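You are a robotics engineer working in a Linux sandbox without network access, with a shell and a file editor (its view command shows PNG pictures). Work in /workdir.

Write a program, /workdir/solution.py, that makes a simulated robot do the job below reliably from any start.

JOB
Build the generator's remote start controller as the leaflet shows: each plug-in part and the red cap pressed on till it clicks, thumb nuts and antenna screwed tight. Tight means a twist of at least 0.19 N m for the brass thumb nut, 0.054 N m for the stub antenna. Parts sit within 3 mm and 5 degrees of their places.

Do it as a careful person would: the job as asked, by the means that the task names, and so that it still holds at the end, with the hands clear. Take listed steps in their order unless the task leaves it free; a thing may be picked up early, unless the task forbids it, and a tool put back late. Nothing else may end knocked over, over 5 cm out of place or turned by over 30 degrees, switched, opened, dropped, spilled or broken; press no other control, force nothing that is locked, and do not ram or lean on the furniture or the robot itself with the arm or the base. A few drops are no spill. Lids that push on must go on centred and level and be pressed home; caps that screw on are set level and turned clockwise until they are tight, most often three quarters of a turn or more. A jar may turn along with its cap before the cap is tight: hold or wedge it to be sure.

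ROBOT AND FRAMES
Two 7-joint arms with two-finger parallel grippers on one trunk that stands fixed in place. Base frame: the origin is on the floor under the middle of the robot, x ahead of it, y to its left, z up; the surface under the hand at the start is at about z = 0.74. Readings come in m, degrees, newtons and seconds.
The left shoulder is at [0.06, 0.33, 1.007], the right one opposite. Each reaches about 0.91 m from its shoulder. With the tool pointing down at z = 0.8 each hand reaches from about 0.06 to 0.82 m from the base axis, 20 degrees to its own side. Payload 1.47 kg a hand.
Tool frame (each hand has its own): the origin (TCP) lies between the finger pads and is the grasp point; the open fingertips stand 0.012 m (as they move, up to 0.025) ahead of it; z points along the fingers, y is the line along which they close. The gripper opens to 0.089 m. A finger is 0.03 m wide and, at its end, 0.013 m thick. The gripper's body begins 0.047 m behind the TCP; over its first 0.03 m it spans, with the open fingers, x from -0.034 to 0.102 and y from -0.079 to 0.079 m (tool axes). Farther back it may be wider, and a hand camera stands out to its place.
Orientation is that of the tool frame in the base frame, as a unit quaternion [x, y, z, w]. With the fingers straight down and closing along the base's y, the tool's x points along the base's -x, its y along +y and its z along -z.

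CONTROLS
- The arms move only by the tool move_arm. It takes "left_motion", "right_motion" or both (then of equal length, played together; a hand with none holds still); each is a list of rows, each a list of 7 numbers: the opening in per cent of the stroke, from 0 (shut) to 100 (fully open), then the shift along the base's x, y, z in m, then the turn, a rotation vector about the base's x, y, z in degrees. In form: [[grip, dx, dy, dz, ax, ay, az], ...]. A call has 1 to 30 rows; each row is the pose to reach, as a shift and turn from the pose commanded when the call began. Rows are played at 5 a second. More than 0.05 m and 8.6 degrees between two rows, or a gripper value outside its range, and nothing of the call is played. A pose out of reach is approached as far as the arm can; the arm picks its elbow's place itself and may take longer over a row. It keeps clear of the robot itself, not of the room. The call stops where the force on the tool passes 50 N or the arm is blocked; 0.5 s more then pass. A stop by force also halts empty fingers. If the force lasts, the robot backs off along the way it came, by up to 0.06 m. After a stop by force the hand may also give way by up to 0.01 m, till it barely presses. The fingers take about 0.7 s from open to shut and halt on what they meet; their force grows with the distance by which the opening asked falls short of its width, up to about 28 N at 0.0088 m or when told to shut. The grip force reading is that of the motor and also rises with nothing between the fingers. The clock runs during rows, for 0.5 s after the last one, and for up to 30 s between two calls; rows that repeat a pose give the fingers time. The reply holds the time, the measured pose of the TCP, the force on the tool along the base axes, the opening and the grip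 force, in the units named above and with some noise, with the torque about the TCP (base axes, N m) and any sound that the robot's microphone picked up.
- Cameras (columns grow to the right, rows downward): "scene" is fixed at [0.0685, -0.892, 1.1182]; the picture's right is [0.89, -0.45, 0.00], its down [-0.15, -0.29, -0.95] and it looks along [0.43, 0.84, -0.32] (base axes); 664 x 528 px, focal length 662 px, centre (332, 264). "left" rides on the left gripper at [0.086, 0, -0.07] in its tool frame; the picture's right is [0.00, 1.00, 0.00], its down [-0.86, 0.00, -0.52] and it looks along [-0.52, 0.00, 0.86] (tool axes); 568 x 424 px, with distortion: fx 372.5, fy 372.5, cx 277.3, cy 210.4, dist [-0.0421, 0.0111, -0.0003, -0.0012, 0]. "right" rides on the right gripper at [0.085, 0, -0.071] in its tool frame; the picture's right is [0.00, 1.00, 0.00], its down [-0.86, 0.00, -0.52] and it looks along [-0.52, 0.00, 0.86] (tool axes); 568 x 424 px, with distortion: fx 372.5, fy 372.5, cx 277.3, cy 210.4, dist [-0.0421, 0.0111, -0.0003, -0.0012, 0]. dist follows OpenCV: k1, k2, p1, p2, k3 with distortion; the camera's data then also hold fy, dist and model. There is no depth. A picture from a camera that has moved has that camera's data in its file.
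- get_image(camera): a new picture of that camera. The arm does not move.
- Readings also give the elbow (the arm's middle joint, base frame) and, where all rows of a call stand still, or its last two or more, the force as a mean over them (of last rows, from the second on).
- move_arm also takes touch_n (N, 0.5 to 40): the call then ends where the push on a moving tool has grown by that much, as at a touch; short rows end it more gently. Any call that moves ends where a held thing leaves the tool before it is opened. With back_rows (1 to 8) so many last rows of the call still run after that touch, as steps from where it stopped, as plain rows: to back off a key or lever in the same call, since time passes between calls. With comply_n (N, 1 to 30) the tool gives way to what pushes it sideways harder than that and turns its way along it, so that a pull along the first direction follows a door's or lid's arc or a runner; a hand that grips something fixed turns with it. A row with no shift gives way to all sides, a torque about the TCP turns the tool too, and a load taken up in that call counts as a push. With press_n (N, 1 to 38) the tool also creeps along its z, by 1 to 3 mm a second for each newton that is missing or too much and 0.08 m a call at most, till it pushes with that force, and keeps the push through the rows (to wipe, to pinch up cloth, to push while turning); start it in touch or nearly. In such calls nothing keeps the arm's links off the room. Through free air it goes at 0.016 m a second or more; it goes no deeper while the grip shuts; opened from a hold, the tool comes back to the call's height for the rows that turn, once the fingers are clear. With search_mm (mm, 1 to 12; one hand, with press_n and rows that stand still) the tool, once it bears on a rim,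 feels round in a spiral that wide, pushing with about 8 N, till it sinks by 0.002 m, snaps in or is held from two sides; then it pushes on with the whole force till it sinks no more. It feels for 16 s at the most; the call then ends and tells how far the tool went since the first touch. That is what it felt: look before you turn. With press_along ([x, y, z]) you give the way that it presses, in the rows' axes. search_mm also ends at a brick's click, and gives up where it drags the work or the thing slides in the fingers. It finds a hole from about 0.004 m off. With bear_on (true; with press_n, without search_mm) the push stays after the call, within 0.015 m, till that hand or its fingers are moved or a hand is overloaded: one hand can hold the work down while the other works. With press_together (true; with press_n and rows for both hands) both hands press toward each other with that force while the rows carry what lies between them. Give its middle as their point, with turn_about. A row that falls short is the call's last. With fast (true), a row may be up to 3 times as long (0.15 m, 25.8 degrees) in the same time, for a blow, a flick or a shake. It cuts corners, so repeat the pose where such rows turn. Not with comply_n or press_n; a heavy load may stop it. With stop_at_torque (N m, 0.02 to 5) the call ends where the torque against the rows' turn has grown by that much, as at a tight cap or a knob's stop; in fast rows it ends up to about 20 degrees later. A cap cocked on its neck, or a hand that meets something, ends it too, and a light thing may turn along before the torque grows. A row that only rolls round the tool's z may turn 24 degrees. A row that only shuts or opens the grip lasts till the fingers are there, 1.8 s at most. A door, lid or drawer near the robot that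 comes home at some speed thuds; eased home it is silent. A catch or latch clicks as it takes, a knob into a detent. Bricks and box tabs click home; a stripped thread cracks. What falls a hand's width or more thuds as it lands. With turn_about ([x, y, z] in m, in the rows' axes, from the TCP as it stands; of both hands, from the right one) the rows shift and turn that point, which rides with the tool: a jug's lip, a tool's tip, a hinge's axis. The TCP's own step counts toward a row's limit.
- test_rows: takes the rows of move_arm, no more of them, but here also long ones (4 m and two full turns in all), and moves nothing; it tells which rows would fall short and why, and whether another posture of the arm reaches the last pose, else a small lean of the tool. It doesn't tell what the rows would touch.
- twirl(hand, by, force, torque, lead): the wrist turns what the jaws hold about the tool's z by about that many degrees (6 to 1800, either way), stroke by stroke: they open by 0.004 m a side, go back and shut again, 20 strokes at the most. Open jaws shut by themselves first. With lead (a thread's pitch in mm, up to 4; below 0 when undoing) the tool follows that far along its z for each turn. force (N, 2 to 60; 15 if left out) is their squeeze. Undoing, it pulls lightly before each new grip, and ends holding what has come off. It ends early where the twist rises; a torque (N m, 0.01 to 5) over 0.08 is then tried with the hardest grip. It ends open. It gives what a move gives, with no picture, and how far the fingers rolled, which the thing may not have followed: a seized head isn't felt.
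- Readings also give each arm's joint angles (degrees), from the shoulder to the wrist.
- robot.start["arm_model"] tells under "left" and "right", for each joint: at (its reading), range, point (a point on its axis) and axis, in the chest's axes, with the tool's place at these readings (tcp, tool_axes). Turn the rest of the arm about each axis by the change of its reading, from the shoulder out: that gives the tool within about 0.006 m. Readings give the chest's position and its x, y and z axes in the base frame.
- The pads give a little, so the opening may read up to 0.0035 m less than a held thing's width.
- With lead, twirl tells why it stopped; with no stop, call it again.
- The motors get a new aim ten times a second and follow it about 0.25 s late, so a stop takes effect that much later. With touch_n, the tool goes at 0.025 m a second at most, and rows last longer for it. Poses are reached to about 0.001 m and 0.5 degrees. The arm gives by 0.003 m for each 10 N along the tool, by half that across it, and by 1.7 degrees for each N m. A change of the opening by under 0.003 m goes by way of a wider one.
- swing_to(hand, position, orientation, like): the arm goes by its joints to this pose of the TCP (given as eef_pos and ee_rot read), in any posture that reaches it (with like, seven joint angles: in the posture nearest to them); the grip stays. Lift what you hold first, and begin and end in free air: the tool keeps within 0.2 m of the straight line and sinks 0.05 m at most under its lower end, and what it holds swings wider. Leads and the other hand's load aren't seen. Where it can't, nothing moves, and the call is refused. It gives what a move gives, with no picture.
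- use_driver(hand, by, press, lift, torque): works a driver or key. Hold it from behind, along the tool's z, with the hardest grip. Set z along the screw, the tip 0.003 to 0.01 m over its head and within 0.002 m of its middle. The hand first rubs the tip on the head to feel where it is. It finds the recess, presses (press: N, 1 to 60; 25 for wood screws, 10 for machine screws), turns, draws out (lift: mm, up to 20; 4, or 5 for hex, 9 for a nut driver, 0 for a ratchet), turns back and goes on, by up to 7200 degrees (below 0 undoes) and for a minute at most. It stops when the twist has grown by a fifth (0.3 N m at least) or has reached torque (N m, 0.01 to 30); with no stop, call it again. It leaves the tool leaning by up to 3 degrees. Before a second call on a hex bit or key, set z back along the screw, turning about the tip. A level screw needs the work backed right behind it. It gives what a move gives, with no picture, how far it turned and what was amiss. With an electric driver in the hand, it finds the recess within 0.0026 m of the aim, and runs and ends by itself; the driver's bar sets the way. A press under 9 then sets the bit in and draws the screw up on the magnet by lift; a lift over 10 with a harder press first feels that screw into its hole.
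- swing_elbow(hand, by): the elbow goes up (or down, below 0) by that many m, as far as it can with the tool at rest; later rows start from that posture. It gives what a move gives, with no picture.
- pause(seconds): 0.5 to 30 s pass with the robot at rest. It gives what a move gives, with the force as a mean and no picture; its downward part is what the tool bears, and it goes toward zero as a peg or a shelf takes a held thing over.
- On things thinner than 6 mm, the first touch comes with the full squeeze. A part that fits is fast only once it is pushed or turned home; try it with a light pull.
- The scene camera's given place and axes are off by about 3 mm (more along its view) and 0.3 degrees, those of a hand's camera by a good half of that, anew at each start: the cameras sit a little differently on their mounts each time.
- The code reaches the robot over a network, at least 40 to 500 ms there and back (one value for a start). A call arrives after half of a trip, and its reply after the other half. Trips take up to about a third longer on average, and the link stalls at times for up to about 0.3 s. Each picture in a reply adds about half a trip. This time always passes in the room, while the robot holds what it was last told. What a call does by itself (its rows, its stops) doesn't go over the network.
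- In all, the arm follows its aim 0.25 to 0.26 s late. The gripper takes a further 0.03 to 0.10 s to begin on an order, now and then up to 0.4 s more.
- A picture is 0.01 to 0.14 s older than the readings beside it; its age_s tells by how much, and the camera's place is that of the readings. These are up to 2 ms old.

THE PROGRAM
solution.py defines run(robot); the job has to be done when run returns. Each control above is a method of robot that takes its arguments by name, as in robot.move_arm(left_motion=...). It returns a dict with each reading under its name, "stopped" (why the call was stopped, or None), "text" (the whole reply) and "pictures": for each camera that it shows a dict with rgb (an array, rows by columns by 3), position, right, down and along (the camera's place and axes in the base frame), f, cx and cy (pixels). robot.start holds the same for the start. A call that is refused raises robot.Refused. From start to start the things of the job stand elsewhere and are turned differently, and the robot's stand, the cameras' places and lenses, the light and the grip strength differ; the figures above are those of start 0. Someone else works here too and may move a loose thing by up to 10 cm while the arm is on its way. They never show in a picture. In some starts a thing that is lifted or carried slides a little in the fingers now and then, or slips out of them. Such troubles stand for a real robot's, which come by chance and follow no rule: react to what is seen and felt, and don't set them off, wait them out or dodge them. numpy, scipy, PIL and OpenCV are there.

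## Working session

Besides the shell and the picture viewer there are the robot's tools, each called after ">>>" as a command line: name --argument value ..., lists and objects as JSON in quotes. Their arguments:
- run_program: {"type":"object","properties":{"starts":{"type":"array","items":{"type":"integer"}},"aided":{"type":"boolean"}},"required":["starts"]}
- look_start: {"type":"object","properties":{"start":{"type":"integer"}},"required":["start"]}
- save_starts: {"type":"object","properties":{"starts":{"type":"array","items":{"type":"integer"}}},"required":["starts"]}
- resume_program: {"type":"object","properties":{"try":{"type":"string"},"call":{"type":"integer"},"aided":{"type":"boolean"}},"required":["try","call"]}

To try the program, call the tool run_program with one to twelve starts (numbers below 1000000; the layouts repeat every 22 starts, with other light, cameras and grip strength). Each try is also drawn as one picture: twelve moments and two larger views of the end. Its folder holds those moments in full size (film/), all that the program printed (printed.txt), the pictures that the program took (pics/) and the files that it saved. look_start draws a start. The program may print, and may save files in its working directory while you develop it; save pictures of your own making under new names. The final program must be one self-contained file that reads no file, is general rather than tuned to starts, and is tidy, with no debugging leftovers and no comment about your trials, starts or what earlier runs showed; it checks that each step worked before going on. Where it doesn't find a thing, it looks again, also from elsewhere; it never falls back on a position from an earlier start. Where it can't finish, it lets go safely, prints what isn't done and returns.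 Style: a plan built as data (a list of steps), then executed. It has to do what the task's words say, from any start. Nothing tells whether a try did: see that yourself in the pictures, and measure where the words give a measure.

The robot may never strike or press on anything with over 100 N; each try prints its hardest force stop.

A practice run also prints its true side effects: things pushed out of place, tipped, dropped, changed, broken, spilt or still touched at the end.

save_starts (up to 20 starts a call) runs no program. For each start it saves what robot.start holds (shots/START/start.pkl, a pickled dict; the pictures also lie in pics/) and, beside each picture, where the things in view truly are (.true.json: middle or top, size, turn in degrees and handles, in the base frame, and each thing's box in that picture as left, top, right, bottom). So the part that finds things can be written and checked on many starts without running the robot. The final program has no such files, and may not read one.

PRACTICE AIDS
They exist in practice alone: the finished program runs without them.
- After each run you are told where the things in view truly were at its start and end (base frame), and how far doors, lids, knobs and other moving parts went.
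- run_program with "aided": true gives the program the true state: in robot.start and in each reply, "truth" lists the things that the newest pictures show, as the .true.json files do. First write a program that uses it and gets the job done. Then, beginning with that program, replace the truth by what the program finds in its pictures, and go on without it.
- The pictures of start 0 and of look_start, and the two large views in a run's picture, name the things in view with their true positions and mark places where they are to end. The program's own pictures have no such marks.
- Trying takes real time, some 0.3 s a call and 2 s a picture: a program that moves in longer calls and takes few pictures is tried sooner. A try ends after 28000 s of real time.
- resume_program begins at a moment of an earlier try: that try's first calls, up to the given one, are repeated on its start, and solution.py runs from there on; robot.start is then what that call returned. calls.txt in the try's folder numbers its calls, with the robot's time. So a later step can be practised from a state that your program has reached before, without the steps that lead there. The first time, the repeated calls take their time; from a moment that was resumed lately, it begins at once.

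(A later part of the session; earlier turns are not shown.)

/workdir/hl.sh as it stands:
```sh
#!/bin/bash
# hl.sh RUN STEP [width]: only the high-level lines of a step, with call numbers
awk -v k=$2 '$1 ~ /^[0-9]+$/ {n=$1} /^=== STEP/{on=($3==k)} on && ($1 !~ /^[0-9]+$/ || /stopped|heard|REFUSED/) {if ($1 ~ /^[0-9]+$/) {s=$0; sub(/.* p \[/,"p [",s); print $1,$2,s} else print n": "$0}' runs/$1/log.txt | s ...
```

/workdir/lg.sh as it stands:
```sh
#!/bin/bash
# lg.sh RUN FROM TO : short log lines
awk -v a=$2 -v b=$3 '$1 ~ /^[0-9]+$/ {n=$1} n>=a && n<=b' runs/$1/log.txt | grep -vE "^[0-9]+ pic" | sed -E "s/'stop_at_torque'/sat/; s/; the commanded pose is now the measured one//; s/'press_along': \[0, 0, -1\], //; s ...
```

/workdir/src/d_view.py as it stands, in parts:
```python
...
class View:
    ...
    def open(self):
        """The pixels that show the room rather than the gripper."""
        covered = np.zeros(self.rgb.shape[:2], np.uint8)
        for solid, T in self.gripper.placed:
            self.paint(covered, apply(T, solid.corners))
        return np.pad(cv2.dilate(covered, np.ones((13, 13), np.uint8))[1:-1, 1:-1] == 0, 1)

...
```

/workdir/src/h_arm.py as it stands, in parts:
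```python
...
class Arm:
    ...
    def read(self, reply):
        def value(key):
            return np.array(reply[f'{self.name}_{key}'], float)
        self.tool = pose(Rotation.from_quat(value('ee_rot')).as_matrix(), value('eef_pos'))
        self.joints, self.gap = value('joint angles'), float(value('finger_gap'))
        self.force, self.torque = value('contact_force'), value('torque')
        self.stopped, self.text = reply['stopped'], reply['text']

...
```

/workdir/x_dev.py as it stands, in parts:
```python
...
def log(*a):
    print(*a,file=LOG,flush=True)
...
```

View /workdir/v/a.jpg

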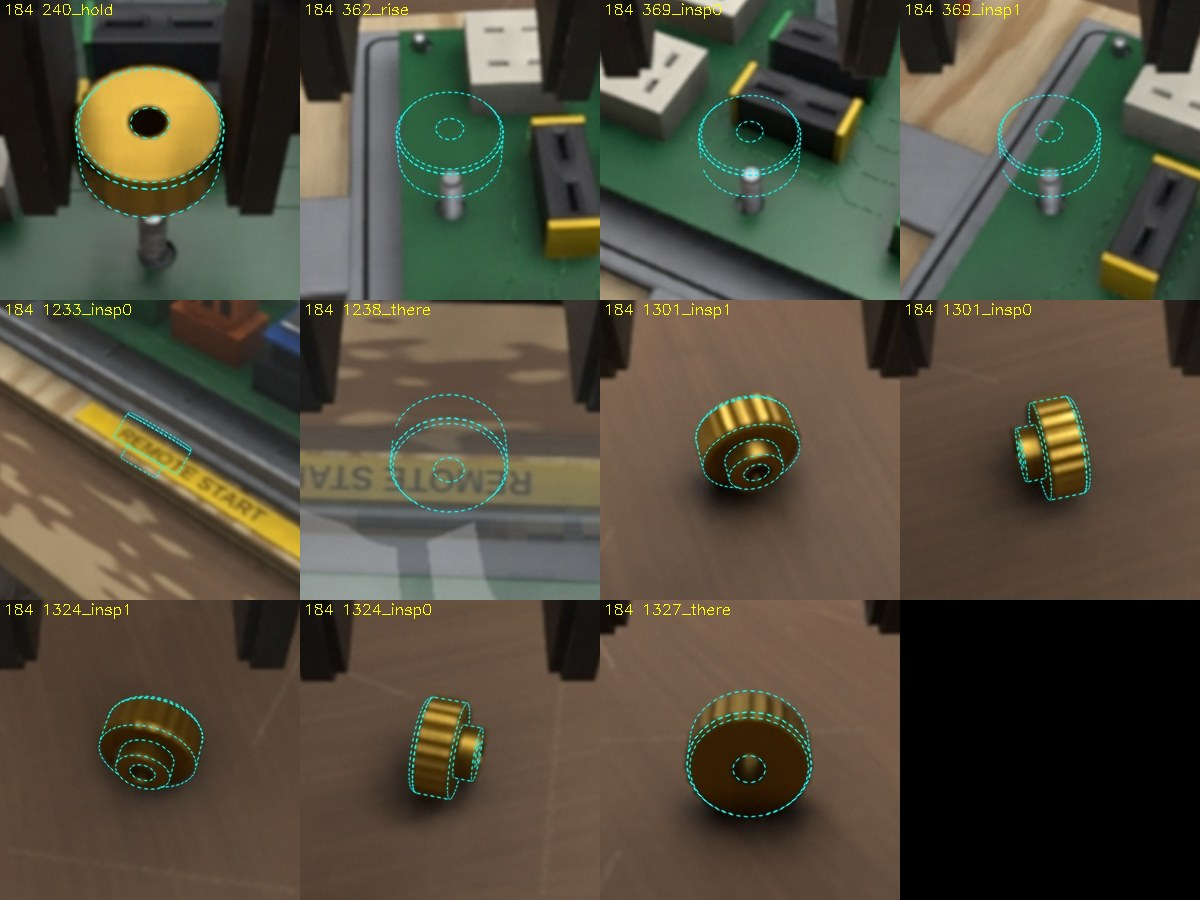

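```bash
cd /workdir; ./lg.sh 030_start184 256 312 | grep -E "sat|twirl" | awk '{print $1,$2,$(NF-12),$(NF-11),$(NF-10),$(NF-9),$(NF-8),$(NF-7),$(NF-6),$(NF-5),$(NF-4),$(NF-3),$(NF-2),$(NF-1),$NF}' | head -40; ls runs/030_start184/ | grep -v -E "^(o_|d_)"; ls runs/030_start184/film; cat t38.py | head -40
```

```text
257 mv 38.0 799.7] F [0.7 0.4 0.0] T [0.01 0.05 0.02] g 29.5 0.0
259 mv 38.4 800.9] F [-1.0 0 0.2] T [0.01 0.03 -0.03] g 29.5 0.1
261 mv 38.0 799.3] F [0.4 0.2 -0.1] T [0 -0.03 0.02] g 29.5 0.2
263 mv 38.9 800.3] F [0.1 0 -0.6] T [0.01 0.01 0.03] g 29.9 0.0
265 mv 37.3 800.0] F [0 -0.5 0.9] T [0 0.02 0.01] g 29.0 0.1
267 mv 38.1 799.7] F [-0.3 0.2 0.7] T [-0.01 0.02 0.03] g 29.2 0.0
269 mv 37.9 801.1] F [-0.6 0.2 -0.1] T [0.05 0.01 0.02] g 29.2 0.2
271 mv 38.7 799.8] F [0.3 0 0.2] T [0.02 0.01 -0.05] g 29.2 0.1
273 mv 37.5 799.6] F [-0.2 0.5 -0.3] T [0 0.02 0.03] g 29.2 0.2
275 mv 38.7 800.6] F [0.4 0.5 -0.8] T [0 0.01 -0.02] g 29.2 0.1
277 mv 38.5 800.0] F [-1.0 0.6 0.1] T [0 0.01 0.0] g 29.5 0.0
279 mv 38.0 799.8] F [0.9 0.5 0.9] T [-0.02 0.04 0.0] g 29.5 0.1
281 mv 38.0 800.1] F [-0.3 -0.3 -0.3] T [-0.04 0.02 -0.01] g 29.5 0.1
283 mv 38.1 799.3] F [-0.4 -0.2 -0.1] T [-0.01 0.01 0.0] g 29.5 0.0
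285 mv 37.2 801.2] F [-0.1 0.1 -0.1] T [0.06 -0.01 0.01] g 30.4 0.0
287 mv 37.7 800.0] F [0 0.3 0.2] T [0.01 -0.03 0.02] g 28.8 0.1
289 mv 38.8 800.1] F [0.1 -0.1 -0.2] T [0.01 0.02 -0.01] g 29.1 0.0
291 mv 38.3 800.3] F [-0.7 -0.6 -0.4] T [0.02 -0.02 0.0] g 29.1 0.0
293 mv 37.4 800.2] F [0.4 -0.4 -0.3] T [0 0.02 0.0] g 29.1 0.1
295 mv 39.0 799.4] F [0 -0.5 0.3] T [0.03 -0.01 0.01] g 29.1 0.1
297 mv 37.7 800.6] F [0.3 -0.4 1.5] T [-0.01 0 0.0] g 29.7 0.0
299 mv 37.9 800.2] F [-1.3 -0.2 0.5] T [0 0.02 0.03] g 29.7 0.0
301 mv 37.7 800.2] F [0.5 0.2 -0.2] T [-0.01 -0.02 0.06] g 29.7 0.0
303 mv 38.3 800.0] F [0.6 0.2 0.2] T [0.04 -0.02 -0.01] g 29.7 0.1
306 twirl 0.2] T [0.02 0 0.0] g 12.5 0 fingers rolled: 20 strokes: 1
308 mv 38.0 799.7] F [-0.3 -0.3 0.2] T [-0.03 0.03 -0.02] g 28.9 0.0
311 twirl 0.1] T [0.03 0 -0.04] g 12.5 0.1 fingers rolled: 20 strokes: 1
calls.txt
film
film.png
log.txt
pics
printed.txt
solution.py
00_0s.png
01_59s.png
02_190s.png
03_318s.png
04_672s.png
05_1078s.png
06_1491s.png
07_1848s.png
08_2543s.png
09_3129s.png
10_4066s.png
11_4450s.png
import re,glob,collections,numpy as np
S=collections.defaultdict(list)
for f in sorted(glob.glob('runs/02[2-9]_start*/log.txt')):
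    ev=None;n=0
    for l in open(f):
        w=l.split()
        if w and w[0].isdigit(): n=int(w[0])
        if l.startswith('TAKE'): ev=dict(k=' '.join(w[1:4]),t=re.search(r'tilt (\d+ \d+)',l)[1],s='',n=n,click=False,searches=0,run=f[14:17],far=0)
        if not ev: continue
        if l.startswith('HEIGHT'): ev['s']+=' H'+w[1]+re.sub(r'\s+',',',l[l.index('['):].strip()).replace('[,','[')
        m=re.search(r'first touch: \[(.*?)\]',l)
        if m and 'search_mm' in l:
            d=np.array(eval(m[1]))*1e3; ev['s']+=f" S({d[0]:.1f},{d[1]:.1f},{d[2]:.1f})"+('ok' if 'sank' in l else ''); ev['searches']+=1; ev['far']=max(ev['far'],np.hypot(*d[:2]))
        elif 'press_n' in l: ev['s']+=' P'+re.search(r"press_n': (\d+)",l)[1]+'F'+str(round(float(np.hypot(*eval(re.search(r'F (\[.*?\])',l)[1])[:2]))))
        if 'heard' in l and 'snap' in l: ev['click']=True; ev['s']+=' CLICK'
        if l.startswith(('RELEASE','RECOVER')) and ev['s']:
            k=[x for x in('fuse','relay','block','module','cap','nut','antenna','board','cover') if x in ev['k']][0]
            S[k].append(ev); ev['s']+=' '+w[0][:3]; ev=None
for k,E in S.items():
    print('==',k,len(E),'searched',sum(e['searches']>0 for e in E),'twice',sum(e['searches']>1 for e in E),'noclick',sum(not e['click'] for e in E), 'far',np.percentile([e['far'] for e in E if e['searches']] or [0],[50,90,100]).round(1))
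    for e in E:
        if e['searches']>1 or (k in('fuse','relay','block','module','cap') and not e['click']): print(e['run'],e['n'],e['t'],e['s'][:190])
```

```bash
cd /workdir; cat > t50.py <<'E'
import glob,re,sys
# nut starts: touch height, final height and offset, then outcome
for f in sorted(glob.glob('runs/02[2-9]*/log.txt')+glob.glob('runs/03*/log.txt')):
    L=open(f).read().split('\n'); step=None; H=[]; cur=None
    for l in L:
        if l.startswith('=== STEP'): step=int(l.split()[2]); H=[]
        if step not in (1,2,16,17,19): continue
        m=re.match(r'HEIGHT (\S+) off \[(.*)\]',l)
        if m: H.append((float(m[1]),[float(x) for x in m[2].split()]))
        if l.startswith('TAKE'): H=[]
        if l.startswith('RELEASE') and H: cur=H; H=[]
        if cur and (l.startswith('TWIST True') or l.startswith('RECOVER')):
            h,o=cur[-1]; off=(o[0]**2+o[1]**2)**.5
            if step!=19 and (off>2 or h<4.5 or l.startswith('RECOVER') or len(cur)>2 or cur[0]!=cur[-1]): print(f.split('/')[1],step,[(h,round((o[0]**2+o[1]**2)**.5,1)) for h,o in cur],l[:70])
            cur=None
E
python3 t50.py
```

```text
022_start138 1 [(13.6, 0.7), (5.9, 2.0)] TWIST True
022_start138 16 [(14.3, 0.4), (5.9, 1.6)] TWIST True
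022_start139 2 [(13.8, 0.9), (5.4, 0.9)] TWIST True
022_start139 16 [(14.8, 1.0), (6.9, 2.4)] TWIST True
022_start139 17 [(6.6, 1.6), (6.6, 1.6)] RECOVER there is no clear way
022_start140 1 [(15.1, 0.5), (7.2, 0.6)] TWIST True
022_start140 2 [(6.4, 1.1), (6.4, 1.1)] RECOVER the brass thumb nut did not get tight
022_start140 16 [(15.2, 0.6), (7.0, 1.3)] RECOVER the brass thumb nut did not get tight
022_start140 17 [(14.2, 1.3), (7.0, 1.9)] RECOVER there is no clear way
022_start141 2 [(14.0, 0.3), (5.8, 2.0)] TWIST True
022_start141 16 [(14.0, 0.3), (14.2, 5.0), (12.6, 1.1), (4.3, 4.0)] TWIST True
022_start142 1 [(11.7, 0.4), (3.2, 3.1)] TWIST True
022_start142 2 [(13.7, 2.2), (5.3, 1.3)] TWIST True
022_start142 16 [(14.8, 0.5), (6.6, 1.3)] TWIST True
022_start142 17 [(14.1, 0.9), (6.6, 0.8)] RECOVER there is no clear way
022_start2211 16 [(14.2, 0.5), (5.7, 2.8)] TWIST True
022_start2211 17 [(7.4, 1.5), (7.4, 1.5)] RECOVER the brass thumb nut did not get tight
025_start140 16 [(14.2, 0.7), (4.2, 1.0)] TWIST True
025_start143 1 [(13.8, 0.1), (3.5, 1.4)] TWIST True
025_start143 17 [(13.5, 0.8), (5.2, 2.7)] TWIST True
025_start144 1 [(12.3, 0.7), (3.6, 1.0)] TWIST True
025_start144 16 [(13.6, 0.4), (3.7, 1.1)] TWIST True
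025_start144 17 [(15.4, 0.6), (7.1, 1.7)] TWIST True
025_start145 1 [(12.8, 0.6), (5.0, 1.4)] TWIST True
025_start145 16 [(14.1, 0.8), (5.9, 1.9)] TWIST True
027_start146 1 [(13.0, 0.7), (4.4, 2.5)] TWIST True
027_start146 2 [(12.3, 0.7), (4.3, 2.1)] TWIST True
027_start147 1 [(6.3, 1.2), (6.3, 1.2)] RECOVER the brass thumb nut did not get tight on its seat
027_start147 17 [(13.8, 0.4), (5.7, 0.8)] TWIST True
027_start148 1 [(13.7, 0.5), (6.0, 1.3)] RECOVER the fingers met something on their way down to the brass thumb
027_start148 17 [(15.5, 0.6), (7.4, 1.9)] TWIST True
027_start149 1 [(12.4, 0.2), (4.3, 1.7)] TWIST True
027_start149 2 [(13.9, 0.6), (4.6, 1.0)] TWIST True
027_start150 1 [(13.9, 0.9), (6.3, 1.6)] TWIST True
027_start150 16 [(15.2, 0.4), (7.2, 2.1)] TWIST True
027_start150 17 [(14.2, 0.6), (6.2, 2.1)] TWIST True
027_start151 1 [(13.5, 0.5), (5.7, 2.0)] TWIST True
027_start151 2 [(13.8, 0.6), (5.6, 2.3)] TWIST True
027_start151 16 [(14.4, 0.6), (6.1, 1.3)] TWIST True
027_start151 17 [(13.8, 0.4), (5.2, 3.6)] TWIST True
029_start168 1 [(6.6, 0.8), (6.6, 0.8)] RECOVER the brass thumb nut did not get tight on its seat
029_start168 2 [(14.1, 0.6), (4.7, 1.5)] TWIST True
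029_start168 17 [(14.7, 1.0), (7.4, 0.9)] TWIST True
029_start169 1 [(15.2, 0.9), (7.2, 0.8)] TWIST True
029_start169 17 [(12.8, 0.3), (4.3, 3.1)] TWIST True
029_start170 1 [(13.3, 0.1), (6.0, 0.8)] RECOVER the fingers met something on their way down to the brass thumb
029_start172 1 [(13.1, 0.8), (5.3, 2.4)] TWIST True
029_start172 2 [(13.8, 0.4), (5.6, 2.2)] TWIST True
029_start172 16 [(15.2, 0.3), (6.8, 1.9)] TWIST True
029_start172 17 [(6.6, 1.1), (6.6, 1.1)] RECOVER there is no clear way
029_start173 2 [(9.9, 0.4), (1.1, 8.5)] RECOVER the fingers met something on their way down to the brass thumb
029_start173 16 [(14.6, 0.6), (6.3, 2.1)] TWIST True
029_start173 17 [(14.2, 2.3), (5.8, 1.4)] TWIST True
029_start174 2 [(14.8, 0.4), (6.2, 0.1)] TWIST True
029_start174 16 [(14.6, 0.9), (5.4, 1.6)] TWIST True
029_start174 17 [(14.5, 0.2), (6.4, 1.3)] TWIST True
029_start175 1 [(13.9, 0.7), (5.3, 2.4)] TWIST True
029_start175 16 [(14.3, 0.6), (5.9, 2.0)] TWIST True
029_start175 17 [(15.8, 0.4), (7.2, 2.9)] TWIST True
029_start183 1 [(11.8, 0.8), (3.3, 1.8)] TWIST True
029_start183 16 [(15.4, 1.8), (7.4, 3.2)] TWIST True
030_start176 16 [(14.8, 0.8), (5.5, 1.3)] TWIST True
030_start176 17 [(14.3, 2.4), (6.5, 2.2)] TWIST True
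030_start177 2 [(5.8, 0.3), (5.8, 0.3)] RECOVER the fingers met something on their way down to the brass thumb
030_start177 17 [(13.4, 1.3), (6.1, 1.8)] TWIST True
030_start178 1 [(14.0, 0.4), (6.5, 0.8)] RECOVER the fingers met something on their way down to the brass thumb
030_start178 17 [(14.0, 0.8), (5.9, 2.7)] TWIST True
030_start179 2 [(14.7, 1.5), (7.0, 0.6)] TWIST True
030_start179 16 [(15.7, 2.6), (5.7, 1.0)] TWIST True
030_start180 16 [(14.1, 0.3), (4.4, 0.1)] TWIST True
030_start180 17 [(14.4, 0.2), (6.2, 0.9)] TWIST True
030_start181 1 [(12.9, 0.4), (4.6, 0.7)] TWIST True
030_start181 2 [(12.9, 1.1), (5.4, 1.2)] TWIST True
030_start181 16 [(14.6, 0.9), (6.4, 1.1)] TWIST True
030_start181 17 [(14.7, 1.0), (6.8, 1.4)] TWIST True
030_start182 2 [(13.4, 0.9), (6.7, 1.5)] TWIST True
030_start182 17 [(14.4, 0.7), (5.8, 1.7)] TWIST True
030_start184 1 [(12.0, 0.9), (3.0, 3.8)] RECOVER the brass thumb nut did not get tight on its seat
030_start184 1 [(12.8, 1.2), (3.4, 1.2)] TWIST True
030_start185 2 [(13.6, 0.7), (5.9, 1.6)] TWIST True
030_start185 17 [(14.8, 0.4), (6.0, 1.4)] TWIST True
```

```bash
cd /workdir; python3 -c "
import cv2,numpy as np
ims=[cv2.imread('runs/030_start184/film/'+f) for f in ['04_672s.png','05_1078s.png']]
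print(ims[0].shape)
cv2.imwrite('v/a.jpg',np.hstack(ims))"; grep -n "" runs/030_start184/calls.txt | sed -n 255,262p | cut -c1-200; grep -nE "heard" runs/030_start184/log.txt | grep -v snap | cut -c1-60,150-330
```

```text
(400, 640, 3)
255:255 646.9 s twirl
256:256 648.3 s move_arm
257:257 659.8 s move_arm
258:258 660.8 s move_arm
259:259 672.1 s move_arm
260:260 673.1 s move_arm
261:261 684.3 s move_arm
262:262 685.3 s move_arm
```

View /workdir/v/a.jpg

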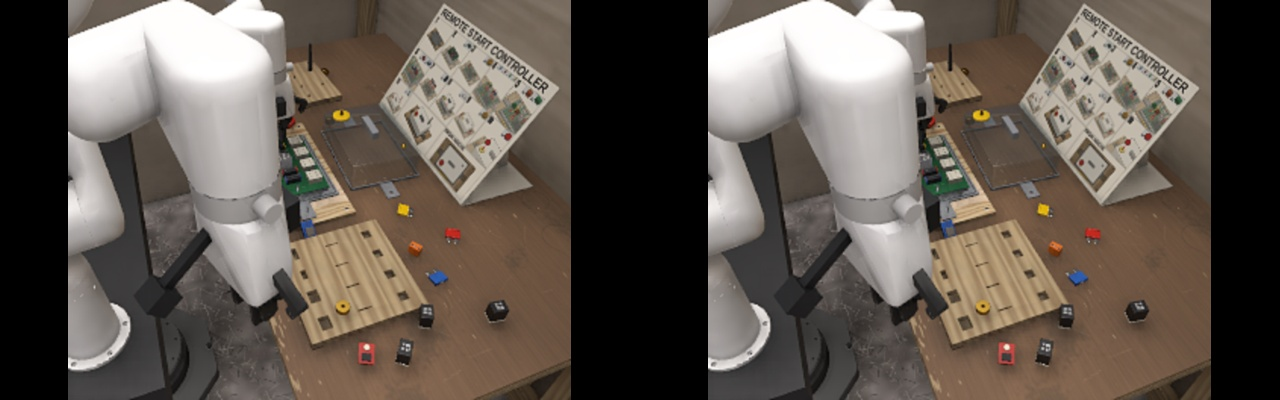

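```bash
cd /workdir; ./hl.sh 030_start182 0 | head -50; ./hl.sh 030_start182 1 | head -14;  ./hl.sh 030_start182 2 | head -24
```

```text
71: === STEP 0 circuit board cpu 194 wall 806
77: INSPECT nut at [534.0 16.0 765.0] tilt 0 moved 0.9 support 0.54 cpu 5 
77: TAKE nut left tilt 0 0 firm 1.68 slack 0.006 width 0.025 goal [520 420 740.0] 0
80: THERE True 521 2.8 0.23 
87 move_ p [530.6 153.1 799.4] F [1.1 2.6 0.6] g 0.1 22.0 STOP8: the held thing left the tool
87: GLIDE True True 267 [-48.0 18.0 37.0 128.0 -17.0 39.0 -139.0] [-17.0 26.0 39.0 120 -24.0 42.0 -68.0]
87: TRAVEL the left arm was stopped on its way left [519.83 419.85 805.45 61.57 -169.16 -0.0] [-48.0 18.0 37.0 128.0 -17.0 39.0 -139.0] [-17.0 26.0 39.0 120 -24.0 42.0 -6
87: RECOVER the nut is not where it was
101: INSPECT cube relay at [642.0 -120 772.0] tilt 0 moved 0.4 support 0.61 cpu 9 TRUTH d [-0.1 0 -0.2] tilt 0/0 yaw -14/-15
101: TAKE cube relay right tilt 0 0 firm 1.68 slack 0.006 width 0.028 goal [480 -620 748.0] 0
104: THERE True 764 3.9 0.48 TRUTH d [-0.1 0 -0.2] tilt 0/0 yaw -14/-15
111: GLIDE True True 2 [-69.0 25.0 36.0 118.0 -21.0 44.0 120.0] [-12.0 22.0 -24.0 118.0 14.0 43.0 95.0]
112: HOLD [0.1 0 0.1 0 0 0.0] 930 3.1 0.34 TRUTH d [0.3 0.2 -0.2] tilt 0/0 yaw 40/40
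113 move_ p [480 -619.8 775.2] F [-0.5 0.3 -0.3] g 28.1 26.8 STOP18: TOUCH; 
113: RELEASE cube relay [479.9 -619.95 747.69 -0.01 -0.13 39.98]
122: INSPECT circuit board at [520 254.0 755.0] tilt 0 moved 0.5 support 0.64 cpu 3 TRUTH d [-0.1 -0.1 -0.0] tilt 0/0 yaw -80/-80
122: TAKE circuit board left tilt 0 0 firm 1.2 slack 0.006 width 0.024 goal [545.2 -99.67 770.0] 0
125: THERE True 0.62 TRUTH d [-0.1 -0.1 -0.0] tilt 0/0 yaw -80/-80
131 move_ p [519.3 253.8 809.4] F [-0.6 -0.8 0.3] g 0 22.1 STOP1: the held thing left the tool
131: RECOVER the circuit board is not where it was
144: INSPECT circuit board at [519.0 253.0 755.0] tilt 0 moved 0.6 support 0.63 cpu 3 TRUTH d [0.3 0.4 -0.0] tilt 0/0 yaw -79/-80
144: TAKE circuit board left tilt 0 0 firm 1.2 slack 0.006 width 0.026000000000000002 goal [545.2 -99.67 770.0] 0
147: THERE True 0.43 TRUTH d [0.3 0.4 -0.0] tilt 0/0 yaw -79/-80
156: HOLD [-0.2 -0.8 0 0.2 0.5 -0.4] 15665 1.3 0.45 TRUTH d [0.2 0.1 0.6] tilt 0/0 yaw -90/-90
158 move_ p [545.8 -100.3 810.6] F [-0.5 0.9 -1.6] g 25.9 26.7 STOP9: TOUCH; 
158: HEIGHT 0.2 off [ 0.1 -0.3]
158: HEIGHT 0.2 off [ 0.1 -0.3]
158: HEIGHT 0.2 off [ 0.1 -0.3]
158: RELEASE circuit board [545.28 -99.99 768.24 0.34 0 -89.52]
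167: INSPECT circuit board at [545.0 -100 783.0] tilt 0 moved 0.3 support 0.61 cpu 3 TRUTH d [-0.6 0.1 -0.0] tilt 0/0 yaw -90/-90
167: SAVED s0 call 167
167: === STEP 1 nut cpu 246 wall 1221
174: INSPECT nut at [563.0 117.0 747.0] tilt 180 moved 14.6 support 0.57 cpu 5 TRUTH d [-124.0 15.9 0.2] tilt 180/0 yaw -176/104
174: TAKE nut left tilt 60 30 firm 0.72 slack 0.006 width 0.025 goal [514.48 315.37 761.3] 90
179: THERE False 494 -2.1 0 TRUTH d [-124.0 15.9 0.2] tilt 180/0 yaw -176/104
179: RECOVER the nut is not where it was
192: INSPECT nut at [501.0 141.0 747.0] tilt 180 moved 14.5 support 0.55 cpu 5 TRUTH d [-186.1 39.8 0.2] tilt 180/0 yaw -177/104
192: TAKE nut left tilt 60 30 firm 0.72 slack 0.006 width 0.025 goal [516.4 313.76 761.3] 90
195: THERE True 487 1.6 0.52 TRUTH d [-186.1 39.8 0.2] tilt 180/0 yaw -177/104
202: HOLD [-0.7 -0.2 0.2 0.4 -0.7 0.1] 497 0.2 0.38 TRUTH d [-207.8 -48.0 49.5] tilt 89/0 yaw 39/-21
203: RELEASE nut [516.77 313.99 756.95 -46.7 80.76 46.64]
212: INSPECT nut at [687.0 101.0 748.0] tilt 6.7 moved 1.2 support 0.52 cpu 5 TRUTH d [0.4 0.4 0.9] tilt 7/0 yaw 37/104
212: TAKE nut left tilt 7 0 firm 1.52 slack 0.006 width 0.025 goal [544.64 -12.67 777.2] 0
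215: THERE True 492 2.8 0.53 TRUTH d [0.4 0.4 0.9] tilt 7/0 yaw 37/104
225: HOLD [-0.4 -0.4 0 0.2 -4.4 0.4] 519 2.4 0.38 TRUTH d [0.2 -0.3 0.7] tilt 5/6 yaw -75/-65
295: === STEP 2 nut cpu 338 wall 1616
298: INSPECT nut at [821.0 158.0 747.0] tilt 0 moved 1.0 support 0.54 cpu 3 TRUTH d [93.2 -209.9 0.2] tilt 0/0 yaw 3/-21
298: TAKE nut left tilt 30 30 firm 1.59 slack 0.006 width 0.025 goal [480 140 740.0] 0
301: THERE True 521 2.6 0.35 TRUTH d [93.2 -209.9 0.2] tilt 0/0 yaw 3/-21
306 move_ p [702.9 155.5 823.7] F [0.5 1.8 -0.3] g 0 22.3 STOP9: the held thing left the tool
306: GLIDE True True 217 [-19.0 30 36.0 113.0 8.0 60 -130.0] [-24.0 51.0 48.0 90 -34.0 42.0 -34.0]
306: TRAVEL the left arm was stopped on its way left [486.71 145.63 805.35 51.72 -142.11 13.86] [-19.0 30 36.0 113.0 8.0 60 -130.0] [-24.0 51.0 48.0 90 -34.0 42.0 -34.0]
306: RECOVER the nut is not where it was
319: SEARCH [nut]
369: INSPECT nut at [728.0 367.0 747.0] tilt 0 moved 2.1 support 0.5 cpu 3 TRUTH d [0.2 -0.5 0.2] tilt 0/0 yaw -11/-21
369: TAKE nut left tilt 0 0 firm 1.35 slack 0.003 width 0.025 goal [545.77 -186.67 777.2] 0
373: THERE True 522 2.4 0.32 TRUTH d [0.2 -0.5 0.2] tilt 0/0 yaw -11/-21
383: HOLD [-1.4 -0.5 0.2 0.5 -1.3 1.0] 510 3.0 0.39 TRUTH d [1.1 -172.9 29.1] tilt 2/0 yaw -46/-86
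386 move_ p [539.4 -182.2 816.7] F [1.1 -0.6 0.3] g 24.8 27.1 STOP5: TOUCH; 
386: HEIGHT 13.4 off [-0.6 -0.7]
387 move_ p [538.9 -180.7 809.9] F [0.2 -0.8 1.7] g 24.8 27.1 went: [-0.0007 0.0022 -0.0066] STOP2: it sank and bears again or is held from two sides
388: HEIGHT 6.7 off [-1.   1.1]
388: RELEASE nut [544.79 -185.56 776.87 0.32 0 -44.54]
390: ROLL -76 23
400: TWIST False
434 move_ p [545.3 -185.9 800.7] F [-0.2 0.1 0.3] g 29.2 0.1 STOP24: the torque grew by the amount asked
437: TWIST False
439 move_ p [544.7 -185.8 800.0] F [-0.1 1.5 -0.1] g 25.1 10.3 STOP3: the torque grew by the amount asked
442 twirl p [545.3 -187.4 800.1] F [0 1.3 0.5] g 37.6 0 fingers rolled: 1.0 strokes: 2 stopped: the twist at the wrist rose to the torque asked for
```

```bash
cd /workdir; ./hl.sh 030_start182 16 | grep -v -E "twirl|move_|TWIST F" | head -30; ./hl.sh 030_start182 17 | grep -v -E "twirl|TWIST F" | head -30; ./hl.sh 030_start180 9 220 | head -40
```

```text
945: === STEP 16 nut cpu 568 wall 3118
952: INSPECT nut at [784.0 174.0 752.0] tilt 90 moved 1.5 support 0.28 cpu 4 
952: TAKE nut left tilt 30 30 firm 1.6 slack 0.006 width 0.014 goal [519.2 192.84 752.3] 90
957: THERE True 305 2.8 0.12 
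966: GLIDE True True 1 [2.0 17.0 30 140 82.0 -20 -64.0] [50 12.0 -30 152.0 11.0 -12.0 6.0]
967: HOLD [-0.6 -0.8 -0.2 0 0.2 0.1] 297 2.2 0.25 
968: RELEASE nut [519.92 193.72 752.31 -64.83 72.08 64.35]
977: INSPECT nut at [520 200 752.0] tilt 90 moved 1.4 support 0.28 cpu 5 
977: TAKE nut left tilt 30 60 firm 1.24 slack 0.006 width 0.025 goal [520 200 740.0] 0
980: THERE False 525 -0.7 0.25 
980: RECOVER the nut is not where it was
993: INSPECT nut at [520 200 752.0] tilt 90 moved 15.3 support 0.26 cpu 4 
993: TAKE nut left tilt 50 40 firm 0.85 slack 0.006 width 0.025 goal [520 200 740.0] 0
996: THERE True 366 2.6 0.06 
1004: HOLD [0 -0.1 0 0.5 -0.2 -0.4] 408 -0.9 0.33 
1005: RELEASE nut [519.92 200.18 741.17 0.55 -0.16 59.87]
1013: INSPECT nut at [519.0 200 748.0] tilt 0 moved 1.0 support 0.54 cpu 5 
1013: TAKE nut left tilt 0 0 firm 1.68 slack 0.006 width 0.025 goal [544.24 48.33 768.5] 0
1016: THERE True 521 2.9 0.44 
1025: HOLD [-1.3 -0.4 0.3 0.3 -1.2 0.1] 510 2.7 0.33 
1027: HEIGHT 6.3 off [ 1.3 -0.2]
1027: HEIGHT 6.3 off [ 1.3 -0.2]
1027: RELEASE nut [545.53 48.11 767.84 0.08 -0.21 -89.74]
1029: ROLL -66 46
1074: TWIST True
1076: SAVED s16 call 1076
1076: === STEP 17 nut cpu 630 wall 3422
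1082: INSPECT nut at [519.0 322.0 752.0] tilt 90 moved 4.9 support 0.3 cpu 5 
1082: TAKE nut left tilt 30 60 firm 1.24 slack 0.006 width 0.025 goal [480 140 740.0] 0
1085: THERE False 525 -0.7 0.33 
1085: RECOVER the nut is not where it was
1098: SEARCH [nut]
1148: INSPECT nut at [520 321.0 752.0] tilt 90 moved 2.3 support 0.31 cpu 4 TRUTH d [-25.4 333.8 -25.6] tilt 90/0 yaw 62/-85
1148: TAKE nut left tilt 60 30 firm 1.0 slack 0.006 width 0.025 goal [480 140 740.0] 0
1151: THERE True 417 1.9 0.14 TRUTH d [-25.4 333.8 -25.6] tilt 90/0 yaw 62/-85
1158: HOLD [0 -0.1 0 -0.4 -0.1 0.2] 416 0.1 0.33 TRUTH d [-64.6 151.5 4.3] tilt 1/0 yaw 0/-85
1159 move_ p [493.6 140.3 772.7] F [-0.3 0.2 -0.3] g 24.9 27.5 STOP16: TOUCH; 
1159: RELEASE nut [480.59 140.64 741.18 0.04 -0.27 -0.12]
1167: INSPECT nut at [481.0 140 747.0] tilt 0 moved 1.6 support 0.54 cpu 5 TRUTH d [-64.4 152.6 -30.8] tilt 0/0 yaw 4/-85
1167: TAKE nut right tilt 0 0 firm 1.68 slack 0.006 width 0.025 goal [546.16 -247.66 768.5] 0
1172: THERE True 522 1.8 0.18 TRUTH d [-64.4 92.6 -21.8] tilt 0/0 yaw 4/-104
1181: HOLD [-0.9 0 0 0.1 -1.1 0.0] 510 2.7 0.35 TRUTH d [0 -60 19.3] tilt 1/0 yaw -90/-96
1185 move_ p [545.5 -248.4 803.7] F [-0.5 -0.7 0.1] g 25.1 26.9 STOP4: TOUCH; 
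1185: HEIGHT 14.4 off [-0.7 -0.1]
1186 move_ p [545.1 -246.8 795.1] F [1.6 0.8 -0.2] g 24.6 26.9 went: [-0.001 0.0015 -0.0086] STOP2: it sank and bears again or is held from two sides
1187: HEIGHT 5.8 off [-0.9  1.5]
1187: RELEASE nut [545.27 -246.18 767.3 0.28 -0.33 -89.39]
1189: ROLL -66 46
1222 move_ p [544.7 -247.8 791.0] F [0.1 -0.5 -0.1] g 28.9 0 STOP19: the torque grew by the amount asked
1231: TWIST True
1233: SAVED s17 call 1233
520: === STEP 9 blue wireless module cpu 252 wall 2085
527: INSPECT blue wireless module at [373.0 -374.0 755.0] tilt 48.6 moved 1.1 support 0.6 cpu 5 TRUTH d [0.7 0.4 -0.1] tilt 49/49 yaw -0/-1
527: TAKE blue wireless module right tilt 39 10 firm 1.4 slack 0.006 width 0.026000000000000002 goal [447.36 -22.35 784.2] 0
529 swing_to 529 swing_to REFUSED it found no way there; nothing moved
530: GLIDE False False 6 [-38.0 -30 33.0 175.0 108.0 29.0 -109.0] [21.0 -11.0 -71.0 180 -63.0 -28.0 7.0]
532 swing_to 532 swing_to REFUSED it found no way there; nothing moved
534: GLIDE False False 7 [-38.0 -30 33.0 175.0 108.0 29.0 -109.0] [2.0 -25.0 -11.0 172.0 113.0 11.0 -124.0]
534: TRAVEL there is no clear way right [356.3 -379.94 820.24 -162.48 -6.59 -55.87] [-38.0 -30 33.0 175.0 108.0 29.0 -109.0] [2.0 -25.0 -11.0 172.0 113.0 11.0 -124.0]
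534: RECOVER there is no clear way
541: INSPECT blue wireless module at [373.0 -373.0 755.0] tilt 48.7 moved 0.3 support 0.6 cpu 4 TRUTH d [0.6 0.6 0.1] tilt 49/49 yaw -0/-1
541: TAKE blue wireless module right tilt 39 10 firm 1.44 slack 0.006 width 0.026000000000000002 goal [447.36 -22.35 784.2] 0
542 swing_to 542 swing_to REFUSED it found no way there; nothing moved
544: GLIDE False False 30 [-37.0 -30 33.0 175.0 110 27.0 71.0] [28.0 -33.0 -52.0 182.0 4.0 -4.0 105.0]
546 swing_to 546 swing_to REFUSED it found no way there; nothing moved
548: GLIDE False False 7 [-37.0 -30 33.0 175.0 110 27.0 71.0] [-1.0 -25.0 -7.0 172.0 114.0 12.0 57.0]
548: TRAVEL there is no clear way right [356.08 -379.36 820.13 -5.07 141.6 9.99] [-37.0 -30 33.0 175.0 110 27.0 71.0] [-1.0 -25.0 -7.0 172.0 114.0 12.0 57.0]
548: RECOVER there is no clear way
555: INSPECT blue wireless module at [373.0 -374.0 755.0] tilt 48.8 moved 0.4 support 0.6 cpu 4 TRUTH d [0.7 0.2 -0.1] tilt 49/49 yaw -0/-1
555: TAKE blue wireless module right tilt 34 15 firm 0.79 slack 0.006 width 0.026000000000000002 goal [447.36 -22.35 784.2] 0
556 swing_to 556 swing_to REFUSED it found no way there; nothing moved
558: THERE True 757 2.7 0.4 TRUTH d [0.7 0.2 -0.1] tilt 49/49 yaw -0/-1
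563: GLIDE False True 345 [-3.0 9.0 36.0 132.0 13.0 34.0 111.0] [20 -14.0 -65.0 176.0 -66.0 -18.0 16.0]
567: HOLD [-1.6 0.1 0.3 1.0 -0.5 -0.2] 624 1.6 0.4 TRUTH d [0.6 1.5 -1.0] tilt 1/3 yaw -90/-90
571 move_ p [448.6 -43.4 821.3] F [-0.2 0.2 0.9] g 25.9 20.9 STOP3: TOUCH; 
571: HEIGHT 7.1 off [0.3 0.3]
572 move_ p [447.9 -44.2 814.0] F [-0.3 -0.8 1.1] g 25.9 20.7 went: [-0.0004 -0.0005 -0.0067] heard: snap STOP2: it sank and bears again or is held from two sides
573: HEIGHT 1.0 off [-0.7  1.1]
573: HEIGHT 1.0 off [-0.7  1.1]
573: RELEASE blue wireless module [446.66 -21.28 785.21 2.21 2.54 -88.62]
575: SAVED s9 call 575
```

```bash
cd /workdir; cat src/c_models.py | sed -n 1,75p; sed -n 1,209p src/d_view.py | sed -n 85,209p
```

```text
# ---------------------------------------------------------------- the things of the job
# Each has x to the right and y away from the robot when it is in its place. A part's
# origin is the middle of the face that it rests on there.

SIDES = (-1, 1)
CORNERS = list(itertools.product(SIDES, SIDES))
PLATE_TOP, POST_TOP, SOCKET_TOP, BOARD_TOP, COVER_TOP, EAR_TOP, TRAY_TOP = 18, 28, 16.2, 2.2, 70, 3.5, 20
BOARD_STUD, EAR_STUD = 87, 148
RELAY_X, RELAY_Y, FRONT_Y = (-66, -22, 22, 66), 46, -48
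FUSE_X = {'yellow': -58, 'green': -33, 'red': 33, 'blue': 58}
BLOCK_X, BLOCK_POLES = {'green': -66, 'orange': -24}, {'green': 4, 'orange': 3}
MODULE_X = {'blue': 21, 'red': 66}
CAP_STEM, ANTENNA_STUD = (-75, -45), (80, 50)
TRAY_SLOTS = (-78, -26, 26, 78)


def base_shape():
    solids = [box('wood', 349, 199.4, 0, 12), box('grey', 230.3, 170.3, 12, PLATE_TOP), patch('yellow', 100.4, 12, 12, 0, -93.6),
              disc('metal', 4.8, POST_TOP, 35.4, -93, 62)]
    for a in SIDES:
        solids += [box('grey', 47.2, 31.2, 12, PLATE_TOP, a * 138.3), disc('metal', 4.8, PLATE_TOP, 35.2, a * EAR_STUD),
                   disc('grey', 12, PLATE_TOP, POST_TOP, a * BOARD_STUD), disc('metal', 5, POST_TOP, 43.1, a * BOARD_STUD),
                   patch('hole', 1.8, 147.8, PLATE_TOP + 0.3, a * 110.45), patch('hole', 207.6, 1.8, PLATE_TOP + 0.3, 0, a * 80.45)]
    for a, b in CORNERS:
        solids += [disc('grey', 12, PLATE_TOP, POST_TOP, a * 93, b * 62), spot('metal', 5.8, PLATE_TOP, a * 40, b * 55)]
    return Shape(solids, 9)


def board_shape():
    top = SOCKET_TOP
    solids = [box('pcb', 199.8, 139.3, 0, BOARD_TOP), box('metal', 24, 26, BOARD_TOP, 30)]
    solids += [spot('any', 8, BOARD_TOP, x, y) for x, y in ((-BOARD_STUD, 0), (BOARD_STUD, 0), (-93, 62))]
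    for x in RELAY_X:
        solids += [box('cream', 27.5, 29.8, BOARD_TOP, top, x, RELAY_Y)]
        solids += [patch('hole', 5.6, 2.2, top, x + a * 5.6, RELAY_Y + b * 7) for a, b in CORNERS]
    for colour, x in FUSE_X.items():
        solids += [box('black', 13.2, 31, BOARD_TOP, top, x)]
        for b in SIDES:
            solids += [box(colour, 13.2, 1.7, BOARD_TOP, top, x, b * 16.35), patch('hole', 2.3, 9, top, x, b * 8)]
    for colour, x in BLOCK_X.items():
        width = 7.6 * BLOCK_POLES[colour]
        solids += [box(colour, width + 7.7, 17.8, BOARD_TOP, top, x, FRONT_Y), patch('hole', width - 3, 9.2, top, x, FRONT_Y)]
    for x in MODULE_X.values():
        solids += [box('black', 39.7, 27.7, BOARD_TOP, top, x, FRONT_Y),
                   patch('hole', 25.7, 2.9, top, x, FRONT_Y + 8), patch('hole', 15.6, 2.9, top, x, FRONT_Y - 8)]
    return Shape(solids, 6)


def cover_shape():
    top = COVER_TOP
    solids = [box('clear', 228, 168, 0, top), box('grey', 68.3, 16.1, top, 89.3),
              disc('yellow', 42, top, 74.9, *CAP_STEM), disc('black', 7.7, 74.9, 84.4, *CAP_STEM),
              disc('brass', 13, top, 72.8, *ANTENNA_STUD), disc('brass', 5, 72.8, 81.1, *ANTENNA_STUD)]
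    for a in SIDES:
        solids += [box('grey', 228, 2, 0, 6, 0, a * 83), box('grey', 2, 164, 0, 6, a * 113),
                   box('grey', 47.8, 30, 0, EAR_TOP, a * 137.9), spot('hole', 8, EAR_TOP, a * EAR_STUD)]
    return Shape(solids, 6)


def tray_shape():
    solids = [box('wood', 220, 220, 2, TRAY_TOP)]
    for x in TRAY_SLOTS:
        solids += [patch('slot', 17.3, 16.9, TRAY_TOP, x, 75), patch('slot', 2.7, 25.8, TRAY_TOP, x)]
    for x, width, depth in ((-80, 28.1, 9.3), (-28, 20.3, 9.3), (23, 25.6, 19.1), (80, 25.6, 19.1)):
        solids += [patch('slot', width, depth, TRAY_TOP, x, -75)]
    return Shape(solids, 10)


def peg_board_shape():
    pegs = [(x, -30) for x in (-84, -28, 28, 84)] + [(-50, 30), (50, 30)]
    return Shape([box('wood', 220, 120, 1, 18)] + [disc('wood', 4.5, 18, 26, *p) for p in pegs], 10)


def leaflet_shape():
        r = np.minimum(x * x + y * y, 1.5)
        radial = 1 + r * (k1 + r * (k2 + r * k3)) + 2 * (p1 * y + p2 * x)
        return np.stack([x * radial + p2 * r, y * radial + p1 * r], -1) * self.f + self.centre

    def project(self, points):
        return self.pixels(apply(inv(self.place), points))

    def inside(self, uv, border=3):
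        return np.all((uv >= border) & (uv < self.size - border), -1)

    def shows(self, points, others=None, border=3):
        """Whether each point is in the picture and hidden by neither the gripper nor the other things."""
        local = apply(inv(self.place), points)
        keep = self.inside(self.pixels(local), border) & (local[:, 2] > 0.03)
        keep[keep] = ~self.gripper.hides(points[keep], self.eye)
        if others:
            keep[keep] = ~others.hides(points[keep], self.eye, margin=-0.4 * MM)
        return keep


def sample(image, uv, border=0):
    """An image's values at pixels (rows x columns x 2)."""
    return cv2.remap(image, uv.astype(np.float32), None, cv2.INTER_LINEAR, borderValue=border)


def edge_matches(shape, T, view, reach, others=None):
    """Pairs the shape's visible edge points with the picture's edges within `reach` pixels."""
    place = view.place
    seen = shape.edges_seen(apply(inv(T), view.eye))
    seen = seen[view.shows(apply(T, shape.edges.points[seen]), others, reach + 3)]
    if len(seen) < 3:
        return None
    to_camera = inv(place) @ T
    local = apply(to_camera, shape.edges.points[seen])
    uv = view.pixels(local)
    along = view.pixels(local + shape.edges.spans[seen] @ to_camera[:3, :3].T) - uv
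    length = np.linalg.norm(along, axis=1)
    along = unit(along)
    across = along[:, ::-1] * (1, -1)
    lighter = view.pixels(local + MM * shape.edges.lighter_side[seen] @ to_camera[:3, :3].T) - uv
    lighter = np.sign(np.sum(lighter * across, 1))[:, None]
    steps = np.arange(-2 * reach - 2, 2 * reach + 3) / 2
    lines = uv[:, None] + steps[:, None] * across[:, None]
    side = (along * np.minimum(length / 3, 1.5)[:, None])[:, None]
    colours = sum(sample(view.rgb, lines + k * side).astype(np.float32) for k in (-1, 0, 1)) / 3
    change = colours[:, 2:] - colours[:, :-2]
    slope = np.where(lighter == 0, np.linalg.norm(change, axis=2), np.maximum(lighter * change.sum(2), 0) / 1.7)
    slope = cv2.GaussianBlur(slope, (3, 1), 0.7)
    left, mid, right = slope[:, :-2], slope[:, 1:-1], slope[:, 2:]
    merit = mid ** np.where(lighter == 0, 0.5, 1) * np.exp(-0.5 * (steps[2:-2] / (0.7 * reach)) ** 2)
    merit *= (mid >= left) & (mid > right)
    best = np.arange(len(uv)), merit.argmax(1)
    curve = np.minimum(left[best] - 2 * mid[best] + right[best], -1e-6)
    miss = steps[2:-2][best[1]] + 0.25 * np.clip((left[best] - right[best]) / curve, -1, 1)
    strength = np.where(merit[best] > 0, mid[best] ** 2 / (mid[best] ** 2 + 10.0 ** 2), 0)
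    pull = np.c_[across, -np.sum(across * local[:, :2], 1) / local[:, 2]] * (view.f[0] / local[:, 2:])
    weight = strength * np.minimum(length, 4) / (1 + (miss / (0.3 * reach)) ** 2) ** 2
    return SimpleNamespace(points=apply(place, local), local=local, pull=pull, miss=miss, strength=strength,
                           length=length, weight=weight, dark=lighter[:, 0] != 0)


def pose_columns(match, view, origin):
    """How a shift and a turn about `origin` move the matched points across their edges."""
    pull = match.pull @ view.place[:3, :3].T
    return np.hstack([pull, np.cross(match.points - origin, pull)])


FREE = np.array([10 * MM] * 3 + [0.5] * 3)
NEAR = np.array([1 * MM] * 3 + [0.05] * 3)
LEVEL = np.array([10 * MM, 10 * MM, 1e-6, 1e-6, 1e-6, 0.5])
RESTING = np.array([2 * MM, 2 * MM, 0.2 * MM, 1e-3, 1e-3, 0.1])


def fit_edges(shape, T, views, reaches=(4, 3, 2, 2), others=None, sigma=FREE, anchor=None, axes=np.eye(3)):
    """The pose at which the shape's edges lie on those of the pictures.

    `sigma` (three shifts and three turns, along `axes`) holds it near `anchor`, or else near its first pose."""
    centre = shift(*shape.middle)
    anchor = (T if anchor is None else anchor) @ centre
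    frame = np.kron(np.eye(2), axes)
    stiffness = frame @ np.diag(1 / np.asarray(sigma) ** 2) @ frame.T
    for reach in reaches:
        H, g = stiffness, stiffness @ step_between(T @ centre, anchor)
        for view in views:
            match = edge_matches(shape, T, view, reach, others)
            if match:
                J = pose_columns(match, view, apply(T, shape.middle))
                H, g = H + J.T @ (J * match.weight[:, None]), g + J.T @ (match.weight * match.miss)
        T = nudge(T @ centre, np.linalg.solve(H, g)) @ inv(centre)
    return T


def edge_support(shape, T, views, others=None):
    """The length of the shape's edges, in mm, that the pictures confirm, and that they should show."""
    found = total = 0.0
    for view in views:
        match = edge_matches(shape, T, view, 2, others)
        if match:
            lengths = match.length * match.local[:, 2] / view.f[0] / MM
            found += np.sum(lengths * match.strength * np.exp(-0.5 * (match.miss / 0.8) ** 2))
            total += lengths.sum()
    return found, total


def calibrate(shape, T, views, reaches=(10, 9, 8, 7, 6, 5, 4, 3, 3, 2, 2, 2)):
    """Fits the cameras' corrections together with the pose of a level thing, which it returns."""
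    cameras = list(dict.fromkeys(view.camera for view in views))
    first = T
    for reach in reaches:
        stiffness = 1 / np.r_[0.02, 0.02, 1e-6, 1e-6, 1e-6, 0.2, ([0.0015] * 3 + [0.002] * 3) * len(cameras)] ** 2
        H = np.diag(stiffness)
        g = stiffness * np.concatenate([step_between(T, first)] + [step_between(c.fix, np.eye(4)) for c in cameras])
        for view in views:
            match = edge_matches(shape, T, view, reach)
            if match:
                slots = np.r_[0:6, 6 * cameras.index(view.camera) + np.arange(6, 12)]
                J = np.hstack([pose_columns(match, view, T[:3, 3]), -match.pull, -np.cross(match.local, match.pull)])
                weight = match.weight * np.where(match.dark, 1, 0.05 if reach > 3 else 0.5)
                H[np.ix_(slots, slots)] += J.T @ (J * weight[:, None])
                g[slots] += J.T @ (weight * match.miss)
        steps = np.linalg.solve(H, g).reshape(-1, 6)
        T = nudge(T, steps[0])
        for camera, step in zip(cameras, steps[1:]):
            camera.fix = camera.fix @ nudge(np.eye(4), step)
    return T
```

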